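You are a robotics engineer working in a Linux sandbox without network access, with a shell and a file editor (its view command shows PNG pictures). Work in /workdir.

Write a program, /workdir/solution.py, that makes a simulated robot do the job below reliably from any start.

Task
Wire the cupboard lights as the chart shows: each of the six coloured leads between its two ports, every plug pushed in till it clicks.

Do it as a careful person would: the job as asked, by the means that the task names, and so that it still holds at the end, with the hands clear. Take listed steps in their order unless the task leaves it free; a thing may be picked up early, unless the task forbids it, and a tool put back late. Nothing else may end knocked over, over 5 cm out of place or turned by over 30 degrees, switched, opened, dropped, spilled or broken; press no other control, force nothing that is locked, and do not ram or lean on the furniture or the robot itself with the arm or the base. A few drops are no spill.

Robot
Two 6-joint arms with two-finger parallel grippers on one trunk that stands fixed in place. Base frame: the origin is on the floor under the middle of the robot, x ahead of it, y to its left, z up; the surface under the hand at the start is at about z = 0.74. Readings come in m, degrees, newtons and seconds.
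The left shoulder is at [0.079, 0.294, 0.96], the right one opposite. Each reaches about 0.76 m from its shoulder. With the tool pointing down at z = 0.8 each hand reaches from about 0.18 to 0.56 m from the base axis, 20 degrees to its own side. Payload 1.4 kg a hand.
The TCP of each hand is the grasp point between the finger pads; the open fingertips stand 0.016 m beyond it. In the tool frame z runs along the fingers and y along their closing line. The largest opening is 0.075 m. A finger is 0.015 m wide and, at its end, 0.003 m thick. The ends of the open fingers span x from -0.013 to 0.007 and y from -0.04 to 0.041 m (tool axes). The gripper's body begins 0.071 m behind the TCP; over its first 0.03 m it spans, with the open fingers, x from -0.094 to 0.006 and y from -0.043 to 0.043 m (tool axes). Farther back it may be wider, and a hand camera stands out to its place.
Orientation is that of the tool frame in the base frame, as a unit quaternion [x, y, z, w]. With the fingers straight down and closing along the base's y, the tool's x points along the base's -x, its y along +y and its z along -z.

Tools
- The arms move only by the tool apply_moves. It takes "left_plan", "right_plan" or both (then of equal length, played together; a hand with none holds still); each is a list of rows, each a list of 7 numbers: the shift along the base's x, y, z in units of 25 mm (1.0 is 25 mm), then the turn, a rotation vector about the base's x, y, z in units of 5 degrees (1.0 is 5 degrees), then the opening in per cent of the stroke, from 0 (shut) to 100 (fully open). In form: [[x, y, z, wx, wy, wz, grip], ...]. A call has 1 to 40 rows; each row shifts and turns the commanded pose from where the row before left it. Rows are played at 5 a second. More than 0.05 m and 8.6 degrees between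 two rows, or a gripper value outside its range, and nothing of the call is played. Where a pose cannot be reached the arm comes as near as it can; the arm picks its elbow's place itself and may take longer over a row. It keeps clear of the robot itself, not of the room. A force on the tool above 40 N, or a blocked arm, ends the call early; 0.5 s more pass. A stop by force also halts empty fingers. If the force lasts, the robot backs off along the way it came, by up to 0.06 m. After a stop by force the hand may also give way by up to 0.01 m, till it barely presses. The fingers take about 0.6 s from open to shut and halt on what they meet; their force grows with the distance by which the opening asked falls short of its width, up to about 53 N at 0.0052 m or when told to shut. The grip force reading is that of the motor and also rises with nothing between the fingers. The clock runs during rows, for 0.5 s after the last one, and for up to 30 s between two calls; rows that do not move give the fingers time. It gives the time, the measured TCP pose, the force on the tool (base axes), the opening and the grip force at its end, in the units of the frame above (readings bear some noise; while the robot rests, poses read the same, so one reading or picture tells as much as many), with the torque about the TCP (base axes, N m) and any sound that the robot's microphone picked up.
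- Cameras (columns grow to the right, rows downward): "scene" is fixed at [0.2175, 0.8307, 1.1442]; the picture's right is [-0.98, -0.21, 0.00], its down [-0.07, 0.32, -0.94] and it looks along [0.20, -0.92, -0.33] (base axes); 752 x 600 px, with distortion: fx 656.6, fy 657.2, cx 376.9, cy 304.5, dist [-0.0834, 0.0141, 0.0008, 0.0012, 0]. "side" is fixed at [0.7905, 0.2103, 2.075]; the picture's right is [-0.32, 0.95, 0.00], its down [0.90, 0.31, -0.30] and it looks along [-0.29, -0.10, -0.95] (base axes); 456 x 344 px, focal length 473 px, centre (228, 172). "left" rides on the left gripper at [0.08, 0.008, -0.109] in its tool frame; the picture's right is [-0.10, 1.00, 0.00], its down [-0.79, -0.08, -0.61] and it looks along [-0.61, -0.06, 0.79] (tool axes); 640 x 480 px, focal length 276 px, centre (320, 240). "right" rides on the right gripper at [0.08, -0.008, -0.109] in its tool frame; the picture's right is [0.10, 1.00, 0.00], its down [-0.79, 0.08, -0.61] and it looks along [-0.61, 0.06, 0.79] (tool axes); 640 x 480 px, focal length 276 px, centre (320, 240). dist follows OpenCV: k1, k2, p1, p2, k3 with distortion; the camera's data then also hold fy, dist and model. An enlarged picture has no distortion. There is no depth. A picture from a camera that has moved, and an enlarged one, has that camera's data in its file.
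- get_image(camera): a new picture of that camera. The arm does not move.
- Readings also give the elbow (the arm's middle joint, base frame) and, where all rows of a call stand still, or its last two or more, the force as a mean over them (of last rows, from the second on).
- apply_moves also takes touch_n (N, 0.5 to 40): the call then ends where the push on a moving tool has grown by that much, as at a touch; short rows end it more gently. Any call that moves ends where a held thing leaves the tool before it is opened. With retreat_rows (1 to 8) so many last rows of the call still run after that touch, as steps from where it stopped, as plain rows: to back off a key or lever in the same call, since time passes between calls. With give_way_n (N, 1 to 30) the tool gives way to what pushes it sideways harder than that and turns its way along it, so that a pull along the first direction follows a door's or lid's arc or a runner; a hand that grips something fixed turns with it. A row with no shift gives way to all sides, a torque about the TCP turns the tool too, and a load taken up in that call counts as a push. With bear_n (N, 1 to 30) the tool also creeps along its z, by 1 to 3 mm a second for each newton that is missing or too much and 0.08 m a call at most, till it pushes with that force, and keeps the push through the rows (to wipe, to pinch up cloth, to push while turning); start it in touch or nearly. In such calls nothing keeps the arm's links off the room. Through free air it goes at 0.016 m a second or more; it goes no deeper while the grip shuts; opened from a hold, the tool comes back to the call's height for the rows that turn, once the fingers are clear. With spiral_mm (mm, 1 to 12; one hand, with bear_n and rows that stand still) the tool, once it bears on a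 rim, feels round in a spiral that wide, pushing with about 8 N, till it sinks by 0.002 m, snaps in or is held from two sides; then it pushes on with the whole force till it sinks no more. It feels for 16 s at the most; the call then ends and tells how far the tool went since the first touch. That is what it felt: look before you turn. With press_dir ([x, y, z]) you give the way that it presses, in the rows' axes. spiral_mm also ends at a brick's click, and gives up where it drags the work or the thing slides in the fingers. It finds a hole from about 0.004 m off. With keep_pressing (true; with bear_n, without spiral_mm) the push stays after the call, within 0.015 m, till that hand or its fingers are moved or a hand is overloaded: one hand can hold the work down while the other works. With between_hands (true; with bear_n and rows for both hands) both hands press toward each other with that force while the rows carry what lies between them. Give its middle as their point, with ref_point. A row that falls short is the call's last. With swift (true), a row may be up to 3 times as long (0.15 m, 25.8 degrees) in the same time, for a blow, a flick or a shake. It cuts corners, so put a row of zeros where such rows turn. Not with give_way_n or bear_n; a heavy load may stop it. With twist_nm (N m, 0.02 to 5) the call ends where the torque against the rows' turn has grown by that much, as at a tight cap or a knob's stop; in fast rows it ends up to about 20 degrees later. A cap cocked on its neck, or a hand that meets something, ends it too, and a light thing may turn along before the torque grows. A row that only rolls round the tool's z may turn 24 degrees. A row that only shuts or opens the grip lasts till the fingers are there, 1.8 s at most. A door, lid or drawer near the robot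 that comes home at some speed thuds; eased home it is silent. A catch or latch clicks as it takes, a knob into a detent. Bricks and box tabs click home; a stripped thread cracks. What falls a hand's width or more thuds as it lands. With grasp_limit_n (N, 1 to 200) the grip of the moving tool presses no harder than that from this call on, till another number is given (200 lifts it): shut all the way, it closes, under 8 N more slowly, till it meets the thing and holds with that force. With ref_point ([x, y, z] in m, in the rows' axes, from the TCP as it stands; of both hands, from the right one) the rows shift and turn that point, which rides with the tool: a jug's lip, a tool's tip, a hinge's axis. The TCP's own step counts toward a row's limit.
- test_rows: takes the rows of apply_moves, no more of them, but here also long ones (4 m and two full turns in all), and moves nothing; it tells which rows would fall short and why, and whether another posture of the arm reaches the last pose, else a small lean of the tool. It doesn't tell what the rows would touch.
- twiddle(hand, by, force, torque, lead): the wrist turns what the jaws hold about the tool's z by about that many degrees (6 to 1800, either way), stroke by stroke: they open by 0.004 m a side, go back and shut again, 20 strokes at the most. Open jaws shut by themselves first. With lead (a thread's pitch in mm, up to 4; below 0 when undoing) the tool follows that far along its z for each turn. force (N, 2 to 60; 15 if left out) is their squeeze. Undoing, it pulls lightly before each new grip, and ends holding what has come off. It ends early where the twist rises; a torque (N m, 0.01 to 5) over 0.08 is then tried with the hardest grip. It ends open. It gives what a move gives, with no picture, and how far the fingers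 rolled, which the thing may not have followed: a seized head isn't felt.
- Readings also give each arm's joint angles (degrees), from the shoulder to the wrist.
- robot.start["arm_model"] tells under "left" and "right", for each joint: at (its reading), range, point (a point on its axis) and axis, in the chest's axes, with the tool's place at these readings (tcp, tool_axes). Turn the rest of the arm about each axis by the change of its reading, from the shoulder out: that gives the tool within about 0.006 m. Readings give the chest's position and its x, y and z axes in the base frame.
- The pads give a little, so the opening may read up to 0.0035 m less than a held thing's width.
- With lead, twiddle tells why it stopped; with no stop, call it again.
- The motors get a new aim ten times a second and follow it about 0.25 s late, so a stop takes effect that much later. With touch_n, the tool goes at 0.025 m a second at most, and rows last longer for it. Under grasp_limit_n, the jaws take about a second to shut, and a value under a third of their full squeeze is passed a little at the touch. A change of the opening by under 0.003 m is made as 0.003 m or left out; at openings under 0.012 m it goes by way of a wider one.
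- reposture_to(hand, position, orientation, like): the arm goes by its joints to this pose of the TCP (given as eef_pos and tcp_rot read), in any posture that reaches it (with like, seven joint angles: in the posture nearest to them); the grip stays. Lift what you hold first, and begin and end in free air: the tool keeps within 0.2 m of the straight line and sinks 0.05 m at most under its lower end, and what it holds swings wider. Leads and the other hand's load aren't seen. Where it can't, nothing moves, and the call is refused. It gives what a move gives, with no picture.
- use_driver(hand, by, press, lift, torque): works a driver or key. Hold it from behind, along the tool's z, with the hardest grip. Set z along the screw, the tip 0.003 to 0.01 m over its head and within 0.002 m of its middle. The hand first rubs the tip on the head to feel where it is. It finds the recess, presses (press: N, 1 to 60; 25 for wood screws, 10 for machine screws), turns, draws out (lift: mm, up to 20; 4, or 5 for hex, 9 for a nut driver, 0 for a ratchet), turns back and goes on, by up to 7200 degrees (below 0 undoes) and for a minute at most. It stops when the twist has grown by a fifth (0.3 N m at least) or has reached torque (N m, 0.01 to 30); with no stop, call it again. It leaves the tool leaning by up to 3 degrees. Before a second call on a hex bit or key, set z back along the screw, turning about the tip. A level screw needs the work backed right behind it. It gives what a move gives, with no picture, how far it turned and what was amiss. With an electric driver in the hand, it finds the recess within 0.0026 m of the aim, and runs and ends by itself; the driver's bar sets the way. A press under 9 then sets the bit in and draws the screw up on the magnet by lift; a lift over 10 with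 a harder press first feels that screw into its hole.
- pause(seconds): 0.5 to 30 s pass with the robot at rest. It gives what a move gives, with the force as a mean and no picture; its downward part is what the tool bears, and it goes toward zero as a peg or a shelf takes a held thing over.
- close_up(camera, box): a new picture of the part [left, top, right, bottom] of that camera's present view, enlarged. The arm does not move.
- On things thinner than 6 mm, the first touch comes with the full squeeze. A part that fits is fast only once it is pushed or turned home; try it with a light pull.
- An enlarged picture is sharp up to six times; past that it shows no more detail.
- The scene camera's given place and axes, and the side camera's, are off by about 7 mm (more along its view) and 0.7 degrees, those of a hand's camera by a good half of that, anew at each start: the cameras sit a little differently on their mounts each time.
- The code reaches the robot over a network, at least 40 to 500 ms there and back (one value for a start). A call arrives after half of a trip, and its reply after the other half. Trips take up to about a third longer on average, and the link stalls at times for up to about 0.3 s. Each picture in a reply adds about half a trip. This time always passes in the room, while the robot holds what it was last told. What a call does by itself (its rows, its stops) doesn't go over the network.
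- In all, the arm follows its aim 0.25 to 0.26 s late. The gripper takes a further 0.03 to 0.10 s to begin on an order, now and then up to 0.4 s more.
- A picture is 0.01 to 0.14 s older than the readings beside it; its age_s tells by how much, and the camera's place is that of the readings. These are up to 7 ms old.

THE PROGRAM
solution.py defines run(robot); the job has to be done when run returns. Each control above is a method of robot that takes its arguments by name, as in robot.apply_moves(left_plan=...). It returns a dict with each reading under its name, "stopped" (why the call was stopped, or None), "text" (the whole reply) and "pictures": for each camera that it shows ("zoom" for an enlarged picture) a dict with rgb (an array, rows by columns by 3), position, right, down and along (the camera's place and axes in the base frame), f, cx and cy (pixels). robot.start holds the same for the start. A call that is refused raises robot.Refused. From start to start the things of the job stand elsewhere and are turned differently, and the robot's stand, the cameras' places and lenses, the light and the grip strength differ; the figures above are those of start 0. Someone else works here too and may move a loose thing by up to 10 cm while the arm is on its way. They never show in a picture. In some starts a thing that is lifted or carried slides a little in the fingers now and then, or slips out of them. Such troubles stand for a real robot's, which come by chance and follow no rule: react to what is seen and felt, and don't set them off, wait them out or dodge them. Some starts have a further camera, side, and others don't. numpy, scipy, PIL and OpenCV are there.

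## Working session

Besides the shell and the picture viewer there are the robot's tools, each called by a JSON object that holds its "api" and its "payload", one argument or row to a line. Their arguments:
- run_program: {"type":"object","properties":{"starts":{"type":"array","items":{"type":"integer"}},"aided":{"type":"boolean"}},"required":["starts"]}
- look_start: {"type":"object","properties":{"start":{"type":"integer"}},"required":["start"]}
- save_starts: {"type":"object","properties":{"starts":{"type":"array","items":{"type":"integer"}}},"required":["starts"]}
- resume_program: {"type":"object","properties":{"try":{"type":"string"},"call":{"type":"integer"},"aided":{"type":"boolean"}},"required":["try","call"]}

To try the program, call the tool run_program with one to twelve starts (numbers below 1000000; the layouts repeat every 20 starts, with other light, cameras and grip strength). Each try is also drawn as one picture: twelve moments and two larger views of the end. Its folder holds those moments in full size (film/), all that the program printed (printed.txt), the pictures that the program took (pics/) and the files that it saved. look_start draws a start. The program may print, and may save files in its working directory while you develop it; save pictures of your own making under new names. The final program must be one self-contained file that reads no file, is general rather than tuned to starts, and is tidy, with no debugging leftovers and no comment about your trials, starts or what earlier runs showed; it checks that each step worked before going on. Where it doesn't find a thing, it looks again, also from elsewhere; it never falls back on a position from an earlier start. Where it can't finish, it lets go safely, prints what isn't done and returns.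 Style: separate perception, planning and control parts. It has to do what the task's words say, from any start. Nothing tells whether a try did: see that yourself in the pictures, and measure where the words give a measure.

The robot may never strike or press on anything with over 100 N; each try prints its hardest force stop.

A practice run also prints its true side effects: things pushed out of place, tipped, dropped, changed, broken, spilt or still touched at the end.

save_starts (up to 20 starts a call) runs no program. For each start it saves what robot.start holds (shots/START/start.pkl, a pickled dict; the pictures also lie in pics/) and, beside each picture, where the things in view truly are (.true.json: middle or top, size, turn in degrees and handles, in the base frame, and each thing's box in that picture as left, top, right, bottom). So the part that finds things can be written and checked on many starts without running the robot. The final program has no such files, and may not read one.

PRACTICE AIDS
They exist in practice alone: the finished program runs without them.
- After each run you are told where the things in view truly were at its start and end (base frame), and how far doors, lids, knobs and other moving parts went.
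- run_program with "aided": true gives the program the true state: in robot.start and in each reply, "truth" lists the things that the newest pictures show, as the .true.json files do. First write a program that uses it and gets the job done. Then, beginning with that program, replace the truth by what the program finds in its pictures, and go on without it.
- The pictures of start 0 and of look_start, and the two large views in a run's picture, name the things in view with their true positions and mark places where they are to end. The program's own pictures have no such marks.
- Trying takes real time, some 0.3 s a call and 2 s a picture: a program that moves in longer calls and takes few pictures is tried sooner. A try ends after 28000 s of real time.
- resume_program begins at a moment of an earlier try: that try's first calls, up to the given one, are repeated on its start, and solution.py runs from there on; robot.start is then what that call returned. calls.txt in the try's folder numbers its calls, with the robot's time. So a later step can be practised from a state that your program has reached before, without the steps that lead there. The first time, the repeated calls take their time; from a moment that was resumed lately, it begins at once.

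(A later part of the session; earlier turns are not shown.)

```bash
cd /workdir && cat src/60_control.py src/70_job.py
```

```text
# --------------------------------------------------------------------------------------
# Control: one arm
# --------------------------------------------------------------------------------------
def camera_pose(picture):
    axes = np.array([picture["right"], picture["down"], picture["along"]], float).T
    return Pose(turn(rotvec_of(axes)), np.array(picture["position"], float))


class Setback(Exception):
    """A step did not work out."""


class Arm:
    """One arm, moved and seen in the board frame.

    Each joint is a spring with friction between its aim and its reading. The aims are kept
    track of, so that they can lead the joints by their friction and by the load to be borne.
    """
    STIFFNESS = np.array([80.0, 80.0, 80.0, 13.5, 13.5, 13.5])       # N m per radian
    STICTION = np.radians([0.17, 0.75, 0.5, 0.45, 0.3, 0.3])
    SHAKE = np.radians([0.5, 1.3, 1.2, -1.0, 0.7, 0.7])
    FADING = (1.15, -1.1, -1.05, 1.0, 0.95, -0.9, -0.85, 0.8, 0.75, -0.7, -0.65, 0.55, 0.5, -0.4, 0.0)
    MOST_LEAD = (0.105, np.radians(19))     # with the aim farther ahead, the arm counts as blocked

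    def __init__(self, robot, side):
        self.robot, self.side = robot, side
        self.sign = 1 if side == "left" else -1
        self.chain = Chain(robot.start, side)
        seat = self.chain.tool.inverse() @ camera_pose(robot.start["pictures"][side])
        self.calibration = Calibration(self.chain, seat)
        self.aim = self.chain.home.copy()
        self.aim_known = True
        self.friction, self.sag = self.STICTION.copy(), np.zeros(6)
        self.opening = STROKE
        self.clicked = False
        self._take(robot.start)

    def _take(self, reply):
        axes = Rotation.from_quat(reply[self.side + "_tcp_rot"]).as_matrix()
        angles = np.radians(reply[self.side + "_joint angles"])[Chain.JOINTS]
        self.q = self.chain.inverse(Pose(axes, np.array(reply[self.side + "_eef_pos"])), angles)
        self.gap = reply[self.side + "_finger_gap"]
        self._listen(reply)

    def _listen(self, reply):
        self.clicked |= any(line.startswith("heard") and ("snap" in line or "click" in line)
                            for line in reply["text"].splitlines())

    @property
    def tool(self):
        return self.calibration.tool(self.q)

    def joints_for(self, tool):
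        """The joint readings for a pose of the tool, or None if it is out of reach."""
        target = self.calibration.target(tool)
        offset = target.p - self.chain.points[0]
        bearing = np.arctan2(offset[1], offset[0])
        q = self.chain.inverse(target, np.r_[bearing, np.radians([30, 115, 0, 90]), bearing])
        return q - self.calibration.state[Calibration.OFFSETS] if self.chain.reaches(target, q) else None

    def look(self, at=None, zoom=1.0):
        """A picture from the hand's camera, enlarged around a point if one is given."""
        if at is None:
            reply = self.robot.get_image(camera=self.side)
        else:
            whole = self.view_of(self.robot.start["pictures"][self.side])
            half = whole.centre / zoom
            middle = np.clip(whole.project(at), half, 2 * whole.centre - half)
            box = [int(round(v)) for v in (*(middle - half), *(middle + half))]
            reply = self.robot.close_up(camera=self.side, box=box)
        self._listen(reply)
        picture = reply["pictures"][self.side if at is None else "zoom"]
        self.q = self.chain.inverse(camera_pose(picture) @ self.calibration.given_seat.inverse(), self.q)
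        return self.view_of(picture)

    def view_of(self, picture):
        centre = np.array([picture["cx"], picture["cy"]], float)
        return View(np.ascontiguousarray(picture["rgb"]), picture["f"], centre, self.q, self.calibration.camera(self.q))

    def play(self, aims):
        """Send the joints' aims, a row for each, or several where the step is long."""
        steps = [self.aim]
        for q in aims:
            twist = self.chain.forward(steps[-1])[0].twist_to(self.chain.forward(q)[0])
            steps += list(np.linspace(steps[-1], q, steps_for(twist, 0.04) + 1)[1:])
        grip = float(np.clip(100 * self.opening / STROKE, 0, 100))
        for first in range(0, len(steps) - 1, 40):
            poses = [self.chain.forward(q)[0] for q in steps[first:first + 41]]
            twists = [a.twist_to(b) for a, b in zip(poses, poses[1:])]
            rows = [[*map(float, t[:3] / 0.025), *map(float, np.degrees(t[3:]) / 5), grip] for t in twists]
            reply = self.robot.apply_moves(**{self.side + "_plan": rows})
            self._take(reply)
            if reply["stopped"]:
                self.aim, self.aim_known = self.q.copy(), False
                raise Setback(reply["stopped"])
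            self.aim = steps[first + len(rows)]

    def move(self, *goals, step=0.035, settle=False):
        """Go along straight lines through the goals. Settling shakes the joints ever less,
        which ends their sticking."""
        aims, start = [self.aim], self.calibration.tool(self.aim)
        for goal in goals:
            twist = start.twist_to(goal)
            for share in np.linspace(0, 1, steps_for(twist, step) + 1)[1:]:
                aims.append(self.calibration.joints(start.nudged(share * twist), aims[-1]))
            start = goal
        if settle:
            aims += [aims[-1] + share * self.SHAKE for share in self.FADING]
        self.play(aims[1:] + aims[-1:])

    def steer(self, goals, push=0.0, at=np.zeros(3)):
        """Take small, exact steps through the goals, pushing toward the board at a point of the
        tool. Returns which way each joint was to go last, and by how much it has fallen short."""
        aims, last = [], self.q
        for goal in goals:
            q = self.calibration.joints(goal, last)
            way = np.clip((q - last) / np.radians(0.1), -1, 1)
            aims.append(q + self.sag + way * self.friction + self._lead_for(q, push, goal.R @ at))
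            last = q
        self.play([(self.aim + aims[0]) / 2] + aims + aims[-1:])
        return way, last - self.q

    def approach(self, goals, at=np.zeros(3)):
        """Steer through free air, learning the joints' friction and sag. Returns how far a point
        of the tool is off."""
        way, short = self.steer(goals, at=at)
        short = 0.35 * np.clip(short, -self.STICTION, self.STICTION) * (np.abs(way) == 1)
        self.sag = np.clip(self.sag + short, -2 * self.STICTION, 2 * self.STICTION)
        self.friction = np.clip(self.friction + way * short, 0.3 * self.STICTION, 2.5 * self.STICTION)
        return self.tool(at) - goals[-1](at)

    def _lead_for(self, q, push, lever):
        """How far the aims must lead for a push. What the soft wrist cannot bear is made up
        by a downward part, which brings the force's line nearer to the wrist."""
        jacobian = self.calibration.jacobian(q)
        for down in np.linspace(0.15, 0.8, 40):
            force = push * np.array([1.0, 0.0, -down])
            lead = jacobian.T @ np.r_[force, np.cross(lever, force)] / self.STIFFNESS
            if np.all(np.linalg.norm((jacobian @ lead).reshape(2, 3), axis=1) < self.MOST_LEAD):
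                break
        return lead

    def grip(self, opening):
        self.opening = opening
        self.play([self.aim] * 2)

    def regain_aim(self):
        """After a stop the aim is known only roughly: in free air, set it anew."""
        if self.aim_known:
            return
        pose = self.chain.forward(self.aim)[0]
        try:
            self._take(self.robot.reposture_to(
                hand=self.side, position=pose.p.tolist(), orientation=Rotation.from_matrix(pose.R).as_quat().tolist(),
                like=np.insert(np.degrees(self.aim), 2, 0.0).tolist()))
        except self.robot.Refused:
            return
        self.aim_known = True


# --------------------------------------------------------------------------------------
# The job
# --------------------------------------------------------------------------------------
class Job:
    MOST_SETBACKS = 18      # for each lead

    def __init__(self, robot):
        self.hands = [Hand(robot, side) for side in ("left", "right")]
        self.seated = set()         # ports in which a plug has clicked
        self.doubtful = set()       # ports in which a plug may stick without having clicked
        self.lying = {colour: [] for colour in CHART}
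        self.setbacks = dict.fromkeys(CHART, 0)
        self.failures = []          # where grasps have failed

    def use(self, hand):
        for other in self.hands:
            if other is not hand:
                other.park()
        return hand

    def hand_at(self, y):
        return self.hands[int(self.hands[0].arm.calibration.board([-0.1, y, 0])[1] < 0)]

    def hand_for(self, *poses):
        """The hand that reaches these poses of the tool best, or None."""
        strain, index = min((hand.strain(*poses), index) for index, hand in enumerate(self.hands))
        return self.hands[index] if strain < np.inf else None

    def open_ports(self, colour):
        return [port for port in CHART[colour] if port not in self.seated]

    def look_over(self, x, y, hand=None):
        """Look down on the table, and note the plugs that lie there."""
        table = self.use(hand or self.hand_at(y)).overview(x, y, self.seated | self.doubtful)
        middle = table.view.pose.p[1]
        for colour in CHART:
            found = table.plugs(colour) if self.open_ports(colour) else []
            found = [pose for rating, pose in found
                     if rating > LEAST_RATING[colour] and abs(pose.p[1] - middle) < 0.25 and pose.p[0] < -0.02]
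            unseen = [pose for pose in self.lying[colour]
                      if abs(pose.p[1] - middle) > 0.25 or table.at(np.float32(table.seen), pose.p[None])[0] < 0.5]
            self.lying[colour] = (found + unseen)[:len(self.open_ports(colour))]
        return table

    def search(self, colour):
        """Look for a lead's loose plugs, from several places if need be, and last from above them.
        Returns the hand that has looked, and its map."""
        expected = self.lying[colour] or [seated_plug(port).shifted([-0.1, 0, 0]) for port in self.open_ports(colour)]
        x, y = viewpoint(expected)
        for place in ((x, y), (-0.3, y + 0.12), (-0.3, y - 0.12), (-0.18, y + 0.06), (-0.18, y - 0.06),
                      (-0.27, ROW_MIDDLE + 0.25), (-0.27, ROW_MIDDLE), (-0.27, ROW_MIDDLE - 0.25), (-0.27, y)):
            self.lying[colour] = []
            table = self.look_over(*place)
            if self.lying[colour]:
                better = viewpoint(self.lying[colour])
                if abs(better[1] - place[1]) > 0.05 or better[0] < place[0] - 0.05:
                    place, table = better, self.look_over(*better)
                break
        return self.hand_at(place[1]), table

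    def surroundings(self, table, colour, plug):
        others = [pose for poses in self.lying.values() for pose in poses if np.linalg.norm(pose.p - plug.p) > 0.011]
        return Surroundings(table, colour, others, self.seated | self.doubtful, self.hands[0].arm.calibration.board)

    def work_on(self, colour):
        """Bring one more plug of a lead into its port, or nearer to that."""
        for port in self.doubtful.intersection(CHART[colour]):
            return self.plug_anew(colour, port)
        looking, table = self.search(colour)
        if not self.lying[colour]:
            return self.fetch_by_cord(colour, table)
        blocked = []
        for plug, port in plug_choices(colour, self.lying[colour], self.seated):
            seen, near = looking.locate(colour, plug, self.seated, 2.0)
            plug = seen or plug
            around = self.surroundings(near, colour, plug)
            failures = sum(np.linalg.norm(place - plug.p) < 0.012 for place in self.failures)
            for pinch in around.grasps(plug) if failures < 2 else []:
                hand = self.hand_for(plug @ pinch.pose, seated_plug(port) @ pinch.pose)
                if hand:
                    return self.connect(self.use(hand), colour, plug, pinch, port)
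            blocked.append((failures, plug, port, around, near.cord(colour, plug, 0.16)))
        _, plug, port, around, cord = min(blocked, key=lambda item: item[0])
        self.drag(colour, plug, port, around, around.holds(plug, cord, True))

    def connect(self, hand, colour, plug, pinch, port):
        """Take a plug off the table and plug it in; else put it back."""
        self.failures.append(plug.p)
        if hand.table is None:
            hand.overview(-0.27, plug.p[1], self.seated)
        plug = hand.hover(colour, plug, pinch, self.seated)
        if plug is None:
            raise Setback(f"the {colour} plug is not where it was")
        try:
            self.insert(hand, colour, port, hand.take_plug(colour, plug, pinch), plug @ pinch.pose)
            self.failures.pop()
            self.lying[colour] = [pose for pose in self.lying[colour] if np.linalg.norm(pose.p - plug.p) > 0.02]
        finally:
            hand.let_go()

    def insert(self, hand, colour, port, held, put_back):
        try:
            hand.plug_in(colour, port, held, self.seated | self.doubtful)
            self.seated.add(port)
        except Setback:
            self.doubtful.add(port)
            if hand.arm.gap > 0.002 and (hand.arm.tool @ held)(pin_tip(colour))[0] < -0.003:
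                hand.lay_down(put_back)
            raise

    def plug_anew(self, colour, port):
        """Pull out a plug that sticks in its port without having clicked, and push it in again."""
        self.doubtful.discard(port)
        plug, pinch = seated_plug(port).shifted([-0.004, 0, 0]), Pinch(plug_grasp(), 0.026, 0.0)
        hand = self.hand_for(plug @ pinch.pose)
        if hand is None or port in self.use(hand).empty_ports(port):
            return
        try:
            hand.travel((plug @ pinch.pose).shifted([0, 0, 0.05]))
            held = hand.take_plug(colour, plug, pinch)
            self.doubtful.add(port)
            Pin(hand.arm, colour, port, held).withdraw()
            self.doubtful.discard(port)
            self.insert(hand, colour, port, held, lying_plug(-0.09, PORTS[port, 1], 0) @ pinch.pose)
        finally:
            hand.let_go()

    def drag(self, colour, plug, port, around, pinches):
        """Slide a plug that cannot be taken where it lies to a better place."""
        self.setbacks[colour] += 1
        spots = around.free_spots(plug, port)[:60:3]
        tried = sum(np.linalg.norm(place - plug.p) < 0.012 for place in self.failures)
        self.failures.append(plug.p)
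        skipped = 3 * max(0, tried - 2) % max(len(pinches), 1)
        for pinch in pinches[skipped:] + pinches[:skipped]:
            if not self.hand_for(plug @ pinch.pose):
                continue
            for spot in spots:
                path = around.drag_path(plug, pinch, spot)
                hand = path and self.hand_for(plug @ pinch.pose, *path)
                if hand:
                    try:
                        start = (self.use(hand).hover(colour, plug, pinch, self.seated) or plug) @ pinch.pose
                        hand.drag(colour, start, pinch.opening, path)
                    finally:
                        hand.let_go()
                    self.lying[colour] = [spot]
                    return
        raise Setback(f"the {colour} plug can be neither taken nor dragged")

    def fetch_by_cord(self, colour, table):
        """Follow the cord from a lead's seated plug to where it gets lost, and draw that end out."""
        for port in self.seated.intersection(CHART[colour]):
            cord = table.cord(colour, seated_plug(port), CORD_LENGTH)[::-1]
            if len(cord) > 24:
                x, y = cord[0] - cord[3]
                plug = lying_plug(*cord[0], np.degrees(np.arctan2(y, x))) @ Pose(np.eye(3), np.array([-SLEEVE_END, 0, 0]))
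                around = self.surroundings(table, colour, plug)
                return self.drag(colour, plug, self.open_ports(colour)[0], around, around.holds(plug, cord[:-16], False))
        raise Setback(f"no {colour} plug is to be seen")

    def check_ports(self):
        """Look at all ports once more; one that shows empty has lost its plug."""
        for port in (1, 4, 7, 10):
            self.seated -= self.use(self.hand_at(PORTS[port, 1])).empty_ports(port)

    def wire(self):
        while (colour := next_lead(self.lying, self.seated, self.setbacks)) and self.setbacks[colour] < self.MOST_SETBACKS:
            try:
                self.work_on(colour)
            except Setback as setback:
                print(f"Setback: {setback}.")
                self.setbacks[colour] += 1

    def run(self):
        left, right = self.hands
        self.use(right).calibrate()
        self.look_over(-0.29, ROW_MIDDLE - 0.2, right)
        left.arm.calibration.expect_board(right.arm.calibration)
        self.use(left).calibrate()
        self.look_over(-0.29, ROW_MIDDLE + 0.2, left)
        for _ in range(3):
            self.wire()
            wired = set(self.seated)
            self.check_ports()
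            if self.seated == wired:
                break

    def finish(self):
        for hand in self.hands:
            try:
                hand.park()
            except Setback as setback:
                print(f"The {hand.arm.side} hand is not parked: {setback}.")
        for colour in CHART:
            for port in self.open_ports(colour):
                print(f"Not done: the {colour} lead is not plugged into {PORT_NAMES[port]}.")
        if len(self.seated) == len(PORTS):
            print("All twelve plugs have clicked into their ports.")


def run(robot):
    job = Job(robot)
    try:
        job.run()
    except Setback as setback:
        print(f"Given up: {setback}.")
    job.finish()
```

```bash
cd /workdir && cat src/65_skills.py
```

```text
# --------------------------------------------------------------------------------------
# Control: what a hand does
# --------------------------------------------------------------------------------------
TRAVEL_HEIGHT, CARRY_HEIGHT = 0.10, 0.07
ROW_MIDDLE = PORTS[[0, -1], 1].mean()
BEFORE_PORT = np.array([-0.017, 0.0, -0.007])       # with the pin's tip here, the camera sees the port
HOLDING = (BODY_WIDTH - 0.0022, BODY_WIDTH + 0.0008)    # the gap reads within this on a plug's body


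class Hand:
    """The steps of the job, as one hand takes them. Each raises Setback if it fails."""
    # x, y from the row's middle toward the arm's own side, z, yaw toward that side, pitch
    SURVEY = ((-0.17, 0.10, 0.13, 0, 40), (-0.14, 0.10, 0.13, 0, 45), (-0.13, -0.02, 0.13, -10, 45),
              (-0.08, 0.05, 0.10, 15, 40), (-0.07, 0.22, 0.09, 0, 30), (-0.09, 0.15, 0.16, -20, 15),
              (-0.17, 0.20, 0.11, -10, 30), (-0.06, 0.30, 0.05, 0, 35), (-0.06, 0.14, 0.05, 0, 35),
              (-0.06, 0.0, 0.05, 0, 35))

    def __init__(self, robot, side):
        self.arm = Arm(robot, side)
        self.table = None
        self.parked = False

    def strain(self, *poses):
        """How awkward these poses of the tool are for the arm; infinite if one is out of reach."""
        worst = 0.0
        for pose in poses:
            q = self.arm.joints_for(pose)
            if q is None or q[2] < np.radians(20):
                return np.inf
            worst = max(worst, abs(q[0]) + 2 * max(0.0, np.radians(70) - q[2]))
        return worst

    def within_reach(self, pose):
        """The pose itself, or else one on the way from it to the middle of the arm's range."""
        easy = self.arm.calibration.board.inverse()([0.36, 0.25 * self.arm.sign, 0.0])
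        for share in np.linspace(0, 1, 21):
            nearer = pose.shifted(share * (easy - pose.p) * [1, 1, 0])
            q = self.arm.joints_for(nearer)
            if q is not None and q[2] > np.radians(35):
                return nearer
        raise Setback("a pose is out of reach")

    def travel(self, goal, height=TRAVEL_HEIGHT, step=0.035):
        """Go up, across above the leads, and down."""
        arm, self.parked = self.arm, False
        arm.calibration.play[:] = 0
        start = arm.calibration.tool(arm.aim)
        up = [at_height(start, height)] if start.p[2] < height - 0.005 else []
        over = [at_height(goal, height)] if goal.p[2] < height else []
        arm.move(*up, *over, goal, step=step)

    def park(self):
        if not self.parked:
            rest = Pose(tool_axes(0, 0), np.array([0.30, 0.42 * self.arm.sign, TABLE_Z + 0.26]))
            self.travel(self.arm.calibration.board.inverse() @ rest)
            self.parked = True

    def calibrate(self):
        """Look at the row of ports from several sides, then at the hand's own fingertips."""
        arm, calibration = self.arm, self.arm.calibration
        backgrounds = [arm.robot.start["pictures"][arm.side]["rgb"]]
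        for aside, (x, y, z, yaw, pitch) in itertools.product((0.0, -0.08, 0.08), self.SURVEY):
            if len(calibration.sightings) < 2:      # the board's place is still unsure
                x, z = min(x, -0.13), max(z, 0.13)
            place = np.array([x, ROW_MIDDLE + arm.sign * y + aside, z])
            self.travel(self.within_reach(Pose(tool_axes(arm.sign * yaw, pitch), place)))
            view = arm.look()
            backgrounds.append(view.rgb)
            ports = track_ports(view, range(len(PORTS)), 0.012) if calibration.sightings else {}
            if len(ports) < 4 and len(calibration.sightings) < 3:
                ports = identify_ports(view)
            if len(ports) >= 2:
                calibration.add(view, ports)
            if len(calibration.sightings) >= len(self.SURVEY):
                apexes = finger_apexes(view, arm.tool, arm.gap, backgrounds)
                if apexes is not None:
                    calibration.shift_seat(seat_shift(view, arm.tool, arm.gap, apexes))
                    return
        raise Setback(f"the {arm.side} hand could not be calibrated against the ports")

    def map_of(self, view, seated):
        hidden = hand_mask(view, self.arm.tool, self.arm.gap, 0.003)
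        hidden |= plug_mask(view, [seated_plug(port) for port in seated], 0.003 * view.f / 0.3)
        return TableMap(view, hidden, self.table)

    def overview(self, x, y, seated):
        self.arm.opening = STROKE
        self.travel(self.within_reach(overview_pose(x, y)))
        self.arm.regain_aim()
        view = self.arm.look()
        table = table_colour(view, hand_mask(view, self.arm.tool, self.arm.gap, 0.003))
        self.table = self.table if table is None else table
        if self.table is None:
            raise Setback("the table is not in sight")
        return self.map_of(view, seated)

    def empty_ports(self, port):
        """Which of the ports around this one show empty."""
        self.arm.opening = STROKE
        self.travel(self.within_reach(Pose(tool_axes(0, 25), PORTS[port] + [-0.05, 0, 0.075])))
        return set(track_ports(self.arm.look(PORTS[port], 1.5), range(len(PORTS)), 0.005))

    def locate(self, colour, plug, seated, zoom):
        """Look closely at a lying plug. Returns its pose, or None, and the map around it."""
        view = self.arm.look(plug.p, zoom)
        table = self.map_of(view, seated)
        for rating, match in table.plugs(colour):
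            if rating > 0.35 and np.linalg.norm(match.p - plug.p) < 0.015:
                doubt = np.array([0.003, 0.003, 1e-4, 0.01, 0.01, 0.15])
                return fit_plug(view, table.picture_shares[colour], match, doubt)[0], table
        return None, table

    def hover(self, colour, plug, pinch, seated):
        """Go to just above a lying plug. Returns its pose as seen from there, or None."""
        self.arm.opening = 0.034
        self.travel((plug @ pinch.pose).shifted([0, 0, 0.05]))
        seen, _ = self.locate(colour, plug, seated, 2.5)
        return seen if seen and abs(wrapped(seen.yaw - plug.yaw)) < 25 else None

    def take_hold(self, tool, opening):
        """Come down to a pose and shut the fingers."""
        arm = self.arm

        def above(*heights):
            return [tool.shifted([0, 0, height]) for height in heights]

        arm.opening = opening
        arm.move(*above(0.045, 0.03), step=0.01)
        if np.linalg.norm(arm.approach(above(0.026, 0.022))) > 0.0015:
            arm.approach(above(0.018))
        arm.steer(above(0.014, 0.01, 0.006, 0.003))
        arm.steer([tool])
        if np.linalg.norm(arm.tool.p - tool.p) > 0.0015:
            arm.steer([tool])
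        if arm.tool.p[2] > tool.p[2] + 0.005:
            raise Setback("the fingers have met something on the way down")
        arm.grip(0.0)

    def take_plug(self, colour, plug, pinch):
        """Shut the fingers on a plug's body. Returns the plug's pose in the tool's frame."""
        self.take_hold(plug @ pinch.pose, pinch.opening)
        self.check_hold(colour)
        return held_in(self.arm.tool, plug)

    def check_hold(self, colour):
        if not HOLDING[0] < self.arm.gap < HOLDING[1]:
            raise Setback(f"the fingers do not hold the {colour} plug by its body")

    def drag(self, colour, start, opening, path):
        """Slide a part of a lead over the table, beneath whatever lies across it."""
        self.take_hold(start, opening)
        if self.arm.gap < 0.001:
            raise Setback(f"the fingers have missed the {colour} lead")
        self.arm.steer([start.shifted([0, 0, 0.003])])
        self.arm.move(*[tool.shifted([0, 0, 0.004]) for tool in path], step=0.01)

    def lay_down(self, tool):
        """Put what the fingers hold back on the table, with the tool at this pose."""
        self.travel(tool.shifted([0, 0, 0.025]), CARRY_HEIGHT, step=0.02)
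        self.arm.steer([tool.shifted([0, 0, height]) for height in (0.018, 0.012, 0.007, 0.003, 0.002)])

    def let_go(self):
        """Open the fingers a little and draw them up and back."""
        arm = self.arm
        arm.grip(min(arm.opening if arm.opening > 0 else arm.gap + 0.011, STROKE))
        tool = arm.tool
        if tool.p[2] < TRAVEL_HEIGHT - 0.03:
            arm.move(tool.shifted([-0.003, 0, 0.03]), at_height(tool.shifted([-0.015, 0, 0]), TRAVEL_HEIGHT), step=0.015)

    def sight(self, colour, port, held, seated):
        """In front of a port, see where the empty ports are and how the plug sits in the fingers."""
        arm = self.arm
        self.check_hold(colour)
        view = arm.look(PORTS[port] - [0.015, 0, 0], 2.0)
        ports = track_ports(view, set(range(len(PORTS))) - seated, 0.005)
        if ports:
            arm.calibration.add(view, ports)
        sits = plug_in_hand(view, colour_shares(view.rgb, self.table)[colour], arm.tool, arm.gap, held)
        if sits and abs(held.twist_to(sits)[4]) > np.radians(9):
            raise Setback(f"the {colour} plug has turned in the fingers")
        return sits or held

    def plug_in(self, colour, port, held, seated):
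        """Carry a plug to its port and push it in till it clicks."""
        arm = self.arm
        before = plug_at(port, colour, BEFORE_PORT) @ held.inverse()
        if np.linalg.norm(arm.tool.p - before.p) > 0.02:
            self.travel(before.shifted([-0.03, 0, 0.015]), CARRY_HEIGHT, step=0.02)
        for radius in (0.003, 0.0045, 0.006):
            arm.move(before, step=0.01, settle=True)
            pin = Pin(arm, colour, port, self.sight(colour, port, held, seated))
            if pin.push_home(radius):
                return
            pin.withdraw()
        raise Setback(f"the {colour} plug does not go into {PORT_NAMES[port]}")


class Pin:
    """The pin of a held plug, steered by the offset of its tip from a port's mouth."""
    FLEX = 0.00023      # by how much a push of one newton makes the tip seem farther ahead

    def __init__(self, arm, colour, port, held):
        self.arm, self.colour, self.port, self.held = arm, colour, port, held
        self.point = held(pin_tip(colour))

    @property
    def tip(self):
        return self.arm.tool(self.point) - PORTS[self.port]

    def poses(self, tips):
        return [plug_at(self.port, self.colour, tip) @ self.held.inverse() for tip in tips]

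    def press(self, push, around=np.zeros((2, 3))):
        """Push along the port's axis, at these offsets from it."""
        self.arm.steer(self.poses(around + self.tip * [1, 0, 0]), push, self.point)

    def push_home(self, radius):
        """Touch the port with the pin, feel round for the hole, and push ever harder.
        Tells whether it has clicked."""
        arm = self.arm
        arm.approach(self.poses([[-0.014, 0, -0.002], [-0.011, 0, 0]]), self.point)
        for x in (-0.008, -0.005, -0.003):
            if np.abs(arm.approach(self.poses([[x, 0, 0]]), self.point)[1:]).max() < 0.001 and x > -0.006:
                break
        arm.clicked = False
        arm.steer(self.poses([[-0.001, 0, 0], [0.001, 0, 0], [0.003, 0, 0]]), 0.0, self.point)
        self.press(2.0)
        self.press(3.0, spiral(radius))
        for push in (8, 13, 17, 21, 25, 28, 31):
            self.press(push)
            if arm.clicked or (push >= 17 and self.tip[0] - self.FLEX * push < 0.0015):
                break
        arm.steer(self.poses([[self.tip[0] - 0.9 * self.FLEX * push, 0, 0]] * 2), 0.0, self.point)
        return arm.clicked

    def withdraw(self):
        """Pull the pin out of the port, as gently as will do."""
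        for pull in (0, 4, 8, 13, 18, 24, 30):
            self.arm.steer(self.poses([[-0.009, 0, 0]] * 2), -pull, self.point)
            if self.tip[0] < -0.004 - self.FLEX * pull:
                return
        self.press(0.0)
        raise Setback(f"the {self.colour} plug sticks in {PORT_NAMES[self.port]}")
```

```bash
cd /workdir && cat src/20_ports.py src/30_plugs.py
```

```text
# --------------------------------------------------------------------------------------
# Perception: ports
# --------------------------------------------------------------------------------------
FACE_STEP = 0.0004      # size of a pixel in pictures rectified onto the devices' fronts
PORT_PATCH = 17         # half width of a port's patch, in such pixels
PATCH_RADII = FACE_STEP * np.hypot(*np.mgrid[-PORT_PATCH:PORT_PATCH + 1, -PORT_PATCH:PORT_PATCH + 1])


def log_grey(rgb):
    return np.log(cv2.cvtColor(rgb, cv2.COLOR_RGB2GRAY).astype(np.float32) + 8)


def face_points(centre, half_y, half_z):
    """A grid on the devices' front plane, as the robot faces it."""
    rows, columns = np.mgrid[-half_z:half_z + 1, -half_y:half_y + 1]
    return centre - FACE_STEP * np.stack([0 * rows, columns, rows], -1)


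def port_response(face, hole_radius):
    """By how much a collar is brighter than the hole in it, at each pixel."""
    weight = np.clip((COLLAR_RADIUS - PATCH_RADII) / 0.0008 + 0.5, 0, 1)
    kernel = np.clip((PATCH_RADII - hole_radius) / 0.0008 + 0.5, 0, 1)
    kernel = (kernel - np.average(kernel, weights=weight)) * weight
    return cv2.filter2D(face, -1, (2 * kernel / np.abs(kernel).sum()).astype(np.float32))


def roundness(face, row, column, radius):
    """The share of a patch's contrast that is the same in all directions."""
    patch = cv2.getRectSubPix(face, PATCH_RADII.shape, (float(column), float(row)))
    inside = PATCH_RADII < radius
    values, ring = patch[inside], np.round(PATCH_RADII[inside] / FACE_STEP).astype(int)
    profile = np.bincount(ring, values) / np.bincount(ring)
    return 1 - np.var(values - profile[ring]) / (np.var(values) + 1e-6)


def peak_near(response, row, column, reach):
    """The sub-pixel place and height of the highest peak within reach, if there is one."""
    window = response[row - reach:row + reach + 1, column - reach:column + reach + 1]
    r, c = np.unravel_index(window.argmax(), window.shape)
    if min(r, c) == 0 or max(r, c) == 2 * reach:
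        return None
    shift = [0.5 * (a - b) / min(a - 2 * window[r, c] + b, -1e-9)
             for a, b in ((window[r - 1, c], window[r + 1, c]), (window[r, c - 1], window[r, c + 1]))]
    return row - reach + r + shift[0], column - reach + c + shift[1], window[r, c]


def track_ports(view, ports, doubt):
    """The pixels of those of these empty ports that show within `doubt` of where expected."""
    grey = log_grey(view.rgb)
    reach = int(doubt / FACE_STEP)
    half = reach + PORT_PATCH + 1
    found = {}
    for port in ports:
        sight = PORTS[port] - view.pose.p
        scale = view.f * unit(sight)[0] / np.linalg.norm(sight)
        if scale < 420 or not view.covers(view.project(PORTS[port]), 0.007 * scale):
            continue
        face = sample(grey, view.project(face_points(PORTS[port], half, half)))
        peak = peak_near(port_response(face, HOLE_RADIUS[port]), half, half, reach)
        if peak and peak[2] > 0.2 and roundness(face, peak[0], peak[1], 0.0048) > 0.72:
            found[port] = view.project(PORTS[port] - FACE_STEP * np.array([0, peak[1] - half, peak[0] - half]))
    return found


def port_candidates(view, depth):
    """Pixels of everything that looks like a port, if the board's front is at about this x."""
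    pixels = view.project(face_points(np.array([depth, view.pose.p[1], PORT_HEIGHT]), 900, 170))
    face = sample(log_grey(view.rgb), pixels)
    response = np.maximum(port_response(face, 0.002), port_response(face, 0.003))
    peaks = (response == ndimage.maximum_filter(response, 15)) & (response > 0.2) & view.covers(pixels, 6)
    rated = [(roundness(face, r, c, 0.0062), r, c) for r, c in zip(*np.nonzero(peaks))]
    return np.array([pixels[r, c] for rating, r, c in sorted(rated, reverse=True)[:30] if rating > 0.55])


def match_row(view, depth):
    """The candidates that best fit the spacing of the row of ports: a score and {port: pixel}."""
    pixels = port_candidates(view, depth)
    best_score, best = 0.0, {}
    if len(pixels) < 5:
        return best_score, best
    rays, along = unit(view.rays(pixels)), -PORTS[:, 1]
    rows = set()
    for a, b in itertools.combinations(rays, 2):
        row = np.abs(rays @ unit(np.cross(a, b))) < 2.0 / view.f
        if row.sum() >= 5:
            rows.add(tuple(np.flatnonzero(row)))
    for row, yaw in itertools.product(map(np.array, rows), np.arange(-30, 30.1, 1.0)):
        local = rays[row] @ heading(yaw)
        spread = -local[:, 1] / local[:, 0]
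        i, j = np.nonzero(spread[None] > spread[:, None] + 0.25)
        k, m = np.triu_indices(len(along), 2)
        distance = (along[m] - along[k])[None] / (spread[j] - spread[i])[:, None]
        offset = along[k][None] - distance * spread[i][:, None]
        sensible = np.abs(distance + view.pose.p[0] - depth) < 0.07
        if not sensible.any():
            continue
        placed = distance[sensible][:, None] * spread + offset[sensible][:, None]
        misses = np.abs(placed[:, :, None] - along)
        scores = np.exp(-(misses.min(1) / 0.002) ** 2).sum(1)
        if scores.max() > best_score:
            best_score, miss = scores.max(), misses[scores.argmax()]
            best = {port: pixels[row[miss[:, port].argmin()]]
                    for port in range(len(along)) if miss[:, port].min() < 0.003}
    return best_score, best


def identify_ports(view):
    """Pick the row of ports out of a picture, knowing its place only roughly."""
    score, ports = max((match_row(view, depth) for depth in (-0.05, 0.0, 0.05)), key=lambda match: match[0])
    return ports if score > 6.2 else {}


# --------------------------------------------------------------------------------------
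# Perception: leads and plugs
# A plug's frame has its origin in the middle of the body and its x along the pin.
# --------------------------------------------------------------------------------------
def circle(x, radius, count=16):
    angles = np.arange(count) * 2 * np.pi / count
    return np.c_[np.full(count, x), radius * np.cos(angles), radius * np.sin(angles)]


def rounded_box(size, radius):
    directions = unit(np.array([d for d in itertools.product((0, 1), repeat=3) if any(d)], float))
    corner = np.array(size) / 2 - radius + radius * directions
    return np.vstack([corner * signs for signs in itertools.product((-1, 1), repeat=3)])


BODY_POINTS = rounded_box((BODY_LENGTH, BODY_WIDTH, BODY_WIDTH), BODY_ROUNDING)
SLEEVE_END = -BODY_LENGTH / 2 - SLEEVE_LENGTH
SLEEVE_POINTS = np.vstack([circle(-BODY_LENGTH / 2, SLEEVE_RADII[0]), circle(SLEEVE_END, SLEEVE_RADII[1])])
TAIL_POINTS = np.vstack([circle(SLEEVE_END, CORD_RADIUS), circle(SLEEVE_END - 0.012, CORD_RADIUS)])


def pin_tip(colour):
    return np.array([BODY_LENGTH / 2 + PIN_LENGTH[colour], 0.0, 0.0])


def lying_plug(x, y, yaw):
    return Pose(heading(yaw), np.array([x, y, BODY_WIDTH / 2]))


def plug_at(port, colour, tip_offset):
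    """A plug that points into a port, its pin's tip this far from the port's mouth."""
    return Pose(np.eye(3), PORTS[port] + tip_offset - pin_tip(colour))


def seated_plug(port):
    return Pose(np.eye(3), PORTS[port] - [BODY_LENGTH / 2, 0, 0])


def fill_hull(image, pixels, value=1):
    hull = cv2.convexHull(np.round(np.clip(pixels - 0.5, -5e4, 5e4) * 16).astype(np.int32))
    cv2.fillConvexPoly(image, hull, value, shift=4)


def hand_mask(view, tool, gap, margin):
    """The pixels that the hand itself takes up, widened by a margin in metres."""
    mask = np.zeros(view.rgb.shape[:2], np.uint8)
    for side in (-1, 1):
        fill_hull(mask, view.project(tool((FINGER_HULL + [0, gap / 2, 0]) * [1, side, 1])))
    fill_hull(mask, view.project(tool(HAND_BODY_HULL)))
    return cv2.distanceTransform(1 - mask, cv2.DIST_L2, 3) <= margin * view.f / 0.14


def plug_mask(view, plugs, margin):
    """The pixels that these plugs take up, widened by a margin in pixels."""
    mask = np.zeros(view.rgb.shape[:2], np.uint8)
    for plug, part in itertools.product(plugs, (BODY_POINTS, SLEEVE_POINTS)):
        fill_hull(mask, view.project(plug(part)))
    return cv2.distanceTransform(1 - mask, cv2.DIST_L2, 3) <= margin


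def ramp(values, zero, one):
    return np.clip((values - zero) / (one - zero), 0, 1)


def shade_and_chroma(rgb):
    logs = np.log(rgb.astype(np.float32) + 4)
    return np.stack([logs.mean(-1), logs[..., 0] - logs[..., 1], logs[..., 2] - logs[..., 1]], -1)


def table_colour(view, hidden):
    """Shade and chroma of the lit table top in front of the board, or None if it is hidden."""
    x, y = np.meshgrid(np.arange(-0.25, -0.01, 0.002), np.arange(-0.65, 0.02, 0.002))
    pixels = view.project(np.stack([x, y, 0 * x], -1))
    seen = view.covers(pixels) & (sample(hidden.astype(np.uint8), pixels) == 0)
    colours = shade_and_chroma(sample(view.rgb, pixels))[seen]
    wooden = colours[(np.abs(colours[:, 1] - 0.2) < 0.22) & (np.abs(colours[:, 2] + 0.38) < 0.28)]
    if len(wooden) < 40:
        return None
    return np.r_[np.percentile(wooden[:, 0], 70), np.median(wooden[:, 1:], axis=0)]


def greyness(rgb, table):
    """How much greyer than the wood each pixel is: a shadow is dark too, but keeps the wood's hue."""
    chroma = shade_and_chroma(rgb)[..., 1:] - table[1:].astype(np.float32)
    return cv2.GaussianBlur(chroma @ np.float32(unit(np.array(CHROMA["black"]))), (0, 0), 0.8)


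def colour_shares(rgb, table):
    """For each lead, how much of its colour each pixel has, from 0 to 1."""
    relative = shade_and_chroma(rgb) - table.astype(np.float32)
    shade, chroma = relative[..., 0], relative[..., 1:]
    strength = np.linalg.norm(chroma, axis=-1)
    shares = {}
    for colour in CHART.keys() - {"black"}:
        size = float(np.hypot(*CHROMA[colour]))
        along = chroma @ (np.float32(CHROMA[colour]) / size)
        shares[colour] = (ramp(along / (strength + 1e-6), 0.87, 0.93) * ramp(along / size, 0.2, 0.65)
                          * ramp(shade, -2.2, -1.8))
    coloured = ndimage.maximum_filter(cv2.GaussianBlur(np.max(list(shares.values()), axis=0), (0, 0), 0.7), 3)
    shares["black"] = (ramp(2.6 * np.clip(greyness(rgb, table), -0.15, 0.3) - shade, 0.8, 1.3)
                       * ramp(strength, 0.62, 0.47) * ramp(shade, -0.3, -0.6) * (1 - coloured))
    return shares


class TableMap:
    """What one picture shows of the leads, as seen from above."""
    STEP = 0.001
    ORIGIN = np.array([-0.46, -0.88])
    SHAPE = (470, 1130)
    LEVEL = 0.005
    CORD_STEP = 0.005

    def __init__(self, view, hidden, table):
        self.view = view
        points = self.point(*np.indices(self.SHAPE))
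        pixels = view.project(points)
        self.seen = view.covers(pixels, 2) & (sample(hidden.astype(np.uint8), pixels) == 0)
        self.seen &= points[..., 0] < BASE_PLATE_X
        self.picture_shares = colour_shares(view.rgb, table)
        self.shares = {colour: sample(share, pixels) * self.seen for colour, share in self.picture_shares.items()}
        grey = sample(ramp(greyness(view.rgb, table), 0.05, 0.17), pixels)
        self.cords = dict(self.shares, black=self.shares["black"] * grey)

    @classmethod
    def point(cls, row, column):
        return np.stack([cls.ORIGIN[0] + cls.STEP * row, cls.ORIGIN[1] + cls.STEP * column,
                         cls.LEVEL + 0.0 * row], -1)

    @classmethod
    def cell(cls, points):
        return (points[..., :2] - cls.ORIGIN) / cls.STEP

    @classmethod
    def at(cls, image, points):
        """A map's values at these points."""
        return sample(image, cls.cell(points)[None, :, ::-1] + 0.5)[0]

    def flat(self, points):
        """Where points above the table show in the map."""
        return self.view.on_plane(self.view.project(points), 2, self.LEVEL)

    def clutter(self, colour):
        """How much of the other leads shows in each cell."""
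        others = np.max([share for other, share in self.cords.items() if other != colour], axis=0)
        return cv2.GaussianBlur(others, (0, 0), 1.5)

    def cord(self, colour, plug, length):
        """Follow the cord from a plug's sleeve, also beneath others, for this length at most."""
        own = cv2.GaussianBlur(self.cords[colour], (0, 0), 1.2)
        gain = np.maximum(own - 0.4, 0.35 * np.maximum(ramp(self.clutter(colour), 0.0, 0.3), ~self.seen) - 0.4)
        gain = gain.astype(np.float32)
        start, ahead = self.flat(plug([[SLEEVE_END, 0, 0], [SLEEVE_END - 0.01, 0, 0]]))[:, :2]
        bends = np.radians(np.arange(-24, 25, 6))
        paths, bearings, scores = start[None, None], np.array([np.arctan2(*(ahead - start)[::-1])]), np.zeros(1)
        best_score, best = 0.0, paths[0]
        for _ in range(int(length / self.CORD_STEP)):
            parent = np.repeat(np.arange(len(paths)), len(bends))
            bend = np.tile(bends, len(paths))
            bearings = bearings[parent] + bend
            ends = paths[parent, -1] + self.CORD_STEP * np.c_[np.cos(bearings), np.sin(bearings)]
            scores = scores[parent] + self.at(gain, ends) - 1.5 * bend ** 2
            order = np.argsort(-scores)
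            states = np.round(np.c_[ends / 0.002, bearings / 0.2])[order]
            kept = order[np.sort(np.unique(states, axis=0, return_index=True)[1])[:300]]
            paths = np.concatenate([paths[parent[kept]], ends[kept, None]], axis=1)
            bearings, scores = bearings[kept], scores[kept]
            if scores[0] > best_score:
                best_score, best = scores[0], paths[0]
        return best

    def plugs(self, colour):
        """Plugs of this colour that lie on the table, as (rating, pose), the best first."""
        share = self.shares[colour]
        disc = cv2.getStructuringElement(cv2.MORPH_ELLIPSE, (13, 13)).astype(np.float32)
        solid = cv2.GaussianBlur(cv2.filter2D(share, -1, disc / disc.sum()), (0, 0), 3)
        wide = cv2.blur(share, (41, 41))
        peaks = (solid == ndimage.maximum_filter(solid, 13)) & (solid > 0.5) & (wide < 0.6)
        cells = sorted(zip(*np.nonzero(peaks)), key=lambda cell: wide[cell] - solid[cell])[:14]
        found = []
        for rating, pose in sorted((self._match(share, *cell) for cell in cells), key=lambda m: -m[0]):
            if all(np.linalg.norm(pose.p - other.p) > 0.013 for _, other in found):
                found.append((rating, pose))
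        return found

    def _match(self, share, row, column, half=44, reach=8):
        """The lying plug near a cell whose outline best fits the colour there."""
        size = (2 * (half + reach) + 1,) * 2
        patch = cv2.getRectSubPix(share, size, (float(column), float(row)))
        seen = cv2.getRectSubPix(self.seen.astype(np.float32), size, (float(column), float(row)))
        centre = self.point(row, column)
        best = (-1.0, None)
        for yaw in range(-180, 180, 10):
            pose = lying_plug(centre[0], centre[1], yaw)
            inside, tail = np.zeros((2, 2 * half + 1, 2 * half + 1), np.uint8)
            for image, part in ((inside, BODY_POINTS), (inside, SLEEVE_POINTS), (tail, TAIL_POINTS)):
                cells = self.cell(self.flat(pose(part)))
                fill_hull(image, (cells - [row, column] + half + 0.5)[:, ::-1])
            around = (cv2.distanceTransform(1 - inside, cv2.DIST_L2, 3) < 5) & (inside == 0) & (tail == 0)
            inside = np.float32(inside | tail)
            rating = (cv2.matchTemplate(patch, inside / inside.sum(), cv2.TM_CCORR)
                      - cv2.matchTemplate(patch + 0.3 * (1 - seen), np.float32(around / around.sum()), cv2.TM_CCORR))
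            r, c = np.unravel_index(rating.argmax(), rating.shape)
            if rating[r, c] > best[0]:
                best = (float(rating[r, c]), pose.shifted(self.STEP * np.array([r - reach, c - reach, 0])))
        return best


def outline(view, pose, spacing):
    """Points on a plug's visible outline: their places in the plug, pixels and outward normals."""
    parts = [(points, view.project(pose(points))) for points in (BODY_POINTS, SLEEVE_POINTS, TAIL_POINTS)]
    orders = [cv2.convexHull(pixels.astype(np.float32), returnPoints=False).ravel() for _, pixels in parts]
    places, normals = [], []
    for index, (points, pixels) in enumerate(parts[:2]):
        order = orders[index]
        others = [parts[i][1][orders[i]].astype(np.float32) for i in range(3) if i != index]
        for a, b in zip(order, np.roll(order, -1)):
            edge = pixels[b] - pixels[a]
            count = int(round(np.linalg.norm(edge) / spacing))
            for share in (np.arange(count) + 0.5) / max(count, 1):
                normal = unit(np.array([edge[1], -edge[0]]))
                normal *= np.sign(normal @ (pixels[a] - pixels.mean(0)))
                probe = pixels[a] + share * edge + spacing * normal
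                if all(cv2.pointPolygonTest(other, tuple(map(float, probe)), True) < -spacing for other in others):
                    places.append(points[a] + share * (points[b] - points[a]))
                    normals.append(normal)
    places = np.array(places)
    return places, view.project(pose(places)), np.array(normals)


def edge_offsets(logs, share, pixels, normals, reach, width, faith):
    """How far out along each normal the lead's colour ends, and how clear that edge is.
    Gloss can hide the colour, so any other edge counts too, with the weight `faith`."""
    step = max(0.5, width / 4)
    span, count = int(round(width / step)), int(np.ceil(reach / step))
    offsets = np.arange(-count - span, count + span + 1) * step
    lines = pixels[:, None] + offsets[None, :, None] * normals[:, None]
    colours, own = sample(logs, lines), sample(share, lines, outside=np.nan)
    slope = np.r_[np.linspace(0.3, 1, span), 0, -np.linspace(1, 0.3, span)]
    contrast = np.linalg.norm(ndimage.correlate1d(colours, slope / np.abs(slope).sum() * 2, axis=1), axis=-1)
    flank = np.r_[np.ones(span), 0, -np.ones(span)] / span
    ending = np.nan_to_num(ndimage.correlate1d(own, flank, axis=1))
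    clarity = (np.clip(ending, faith, 1) * np.sqrt(contrast))[:, span:-span]
    best = clarity.argmax(1)
    rows = np.arange(len(pixels))
    a, b, c = (clarity[rows, np.clip(best + k, 0, 2 * count)] for k in (-1, 0, 1))
    fraction = 0.5 * (a - c) / np.minimum(a - 2 * b + c, -1e-6)
    clear = np.where((best > 0) & (best < 2 * count), np.clip((b - 0.12) / 0.25, 0, 1), 0)
    return (best - count + fraction) * step, clear


def fit_plug(view, share, prior, doubt, faith=0.0):
    """Fit a plug's outline to a picture.

    `doubt` holds the prior's uncertainty along and about the plug's own axes. Returns the
    pose, and how much of the outline lies on an edge at the picture's upper and lower end.
    """
    logs = np.log(view.rgb.astype(np.float32) + 8)
    scale = view.f / np.linalg.norm(prior.p - view.pose.p)
    pose, state = prior, np.zeros(6)
    for reach in (0.004, 0.0025, 0.0015, 0.001, 0.001):
        places, pixels, normals = outline(view, pose, 0.001 * scale)
        offsets, clear = edge_offsets(logs, share, pixels, normals, reach * scale, max(1.5, 0.0007 * scale), faith)
        by_point = -np.einsum("nk,nkj->nj", normals, view.pixel_jacobian(pose(places)).reshape(-1, 2, 6)[..., :3])
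        by_point = by_point @ prior.R / scale
        jacobian = np.c_[by_point, np.cross(places @ (prior.R.T @ pose.R).T, by_point)]
        step, tolerance = np.zeros(6), max(reach / 3, 0.5 / scale)
        for _ in range(4):
            miss = offsets / scale - jacobian @ step
            weight = clear / (1 + (miss / tolerance) ** 2) ** 2 / 0.0004 ** 2
            step = np.linalg.solve((jacobian.T * weight) @ jacobian + np.diag(doubt ** -2.0),
                                   jacobian.T @ (weight * offsets / scale) - state / doubt ** 2)
        state = state + step
        pose = prior @ Pose(turn(state[3:]), state[:3])
    on_edge = (clear > 0.3) & (np.abs(miss) < max(0.0006, 0.8 / scale))
    return pose, [on_edge[end].sum() / max(end.sum(), 1) for end in (normals[:, 1] < -0.7, normals[:, 1] > 0.7)]


def plug_in_hand(view, share, tool, gap, held):
    """How a plug sits in the fingers, which fix its sides, or None if it isn't made out."""
    share = share * ~(hand_mask(view, tool, gap, 0.0) & ~plug_mask(view, [tool @ held], 0))
    doubt = np.array([0.002, 0.0007, 0.002, 0.01, 0.1, 0.01])
    plug, support = fit_plug(view, share, tool @ held, doubt, 0.4)
    if min(support) < 0.5 or abs(held.twist_to(tool.inverse() @ plug)[4]) < np.radians(2.5):
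        doubt[4] = 0.005        # nothing shows that it has turned
        plug, support = fit_plug(view, share, tool @ held, doubt, 0.4)
    return tool.inverse() @ plug if max(support) > 0.5 else None
```

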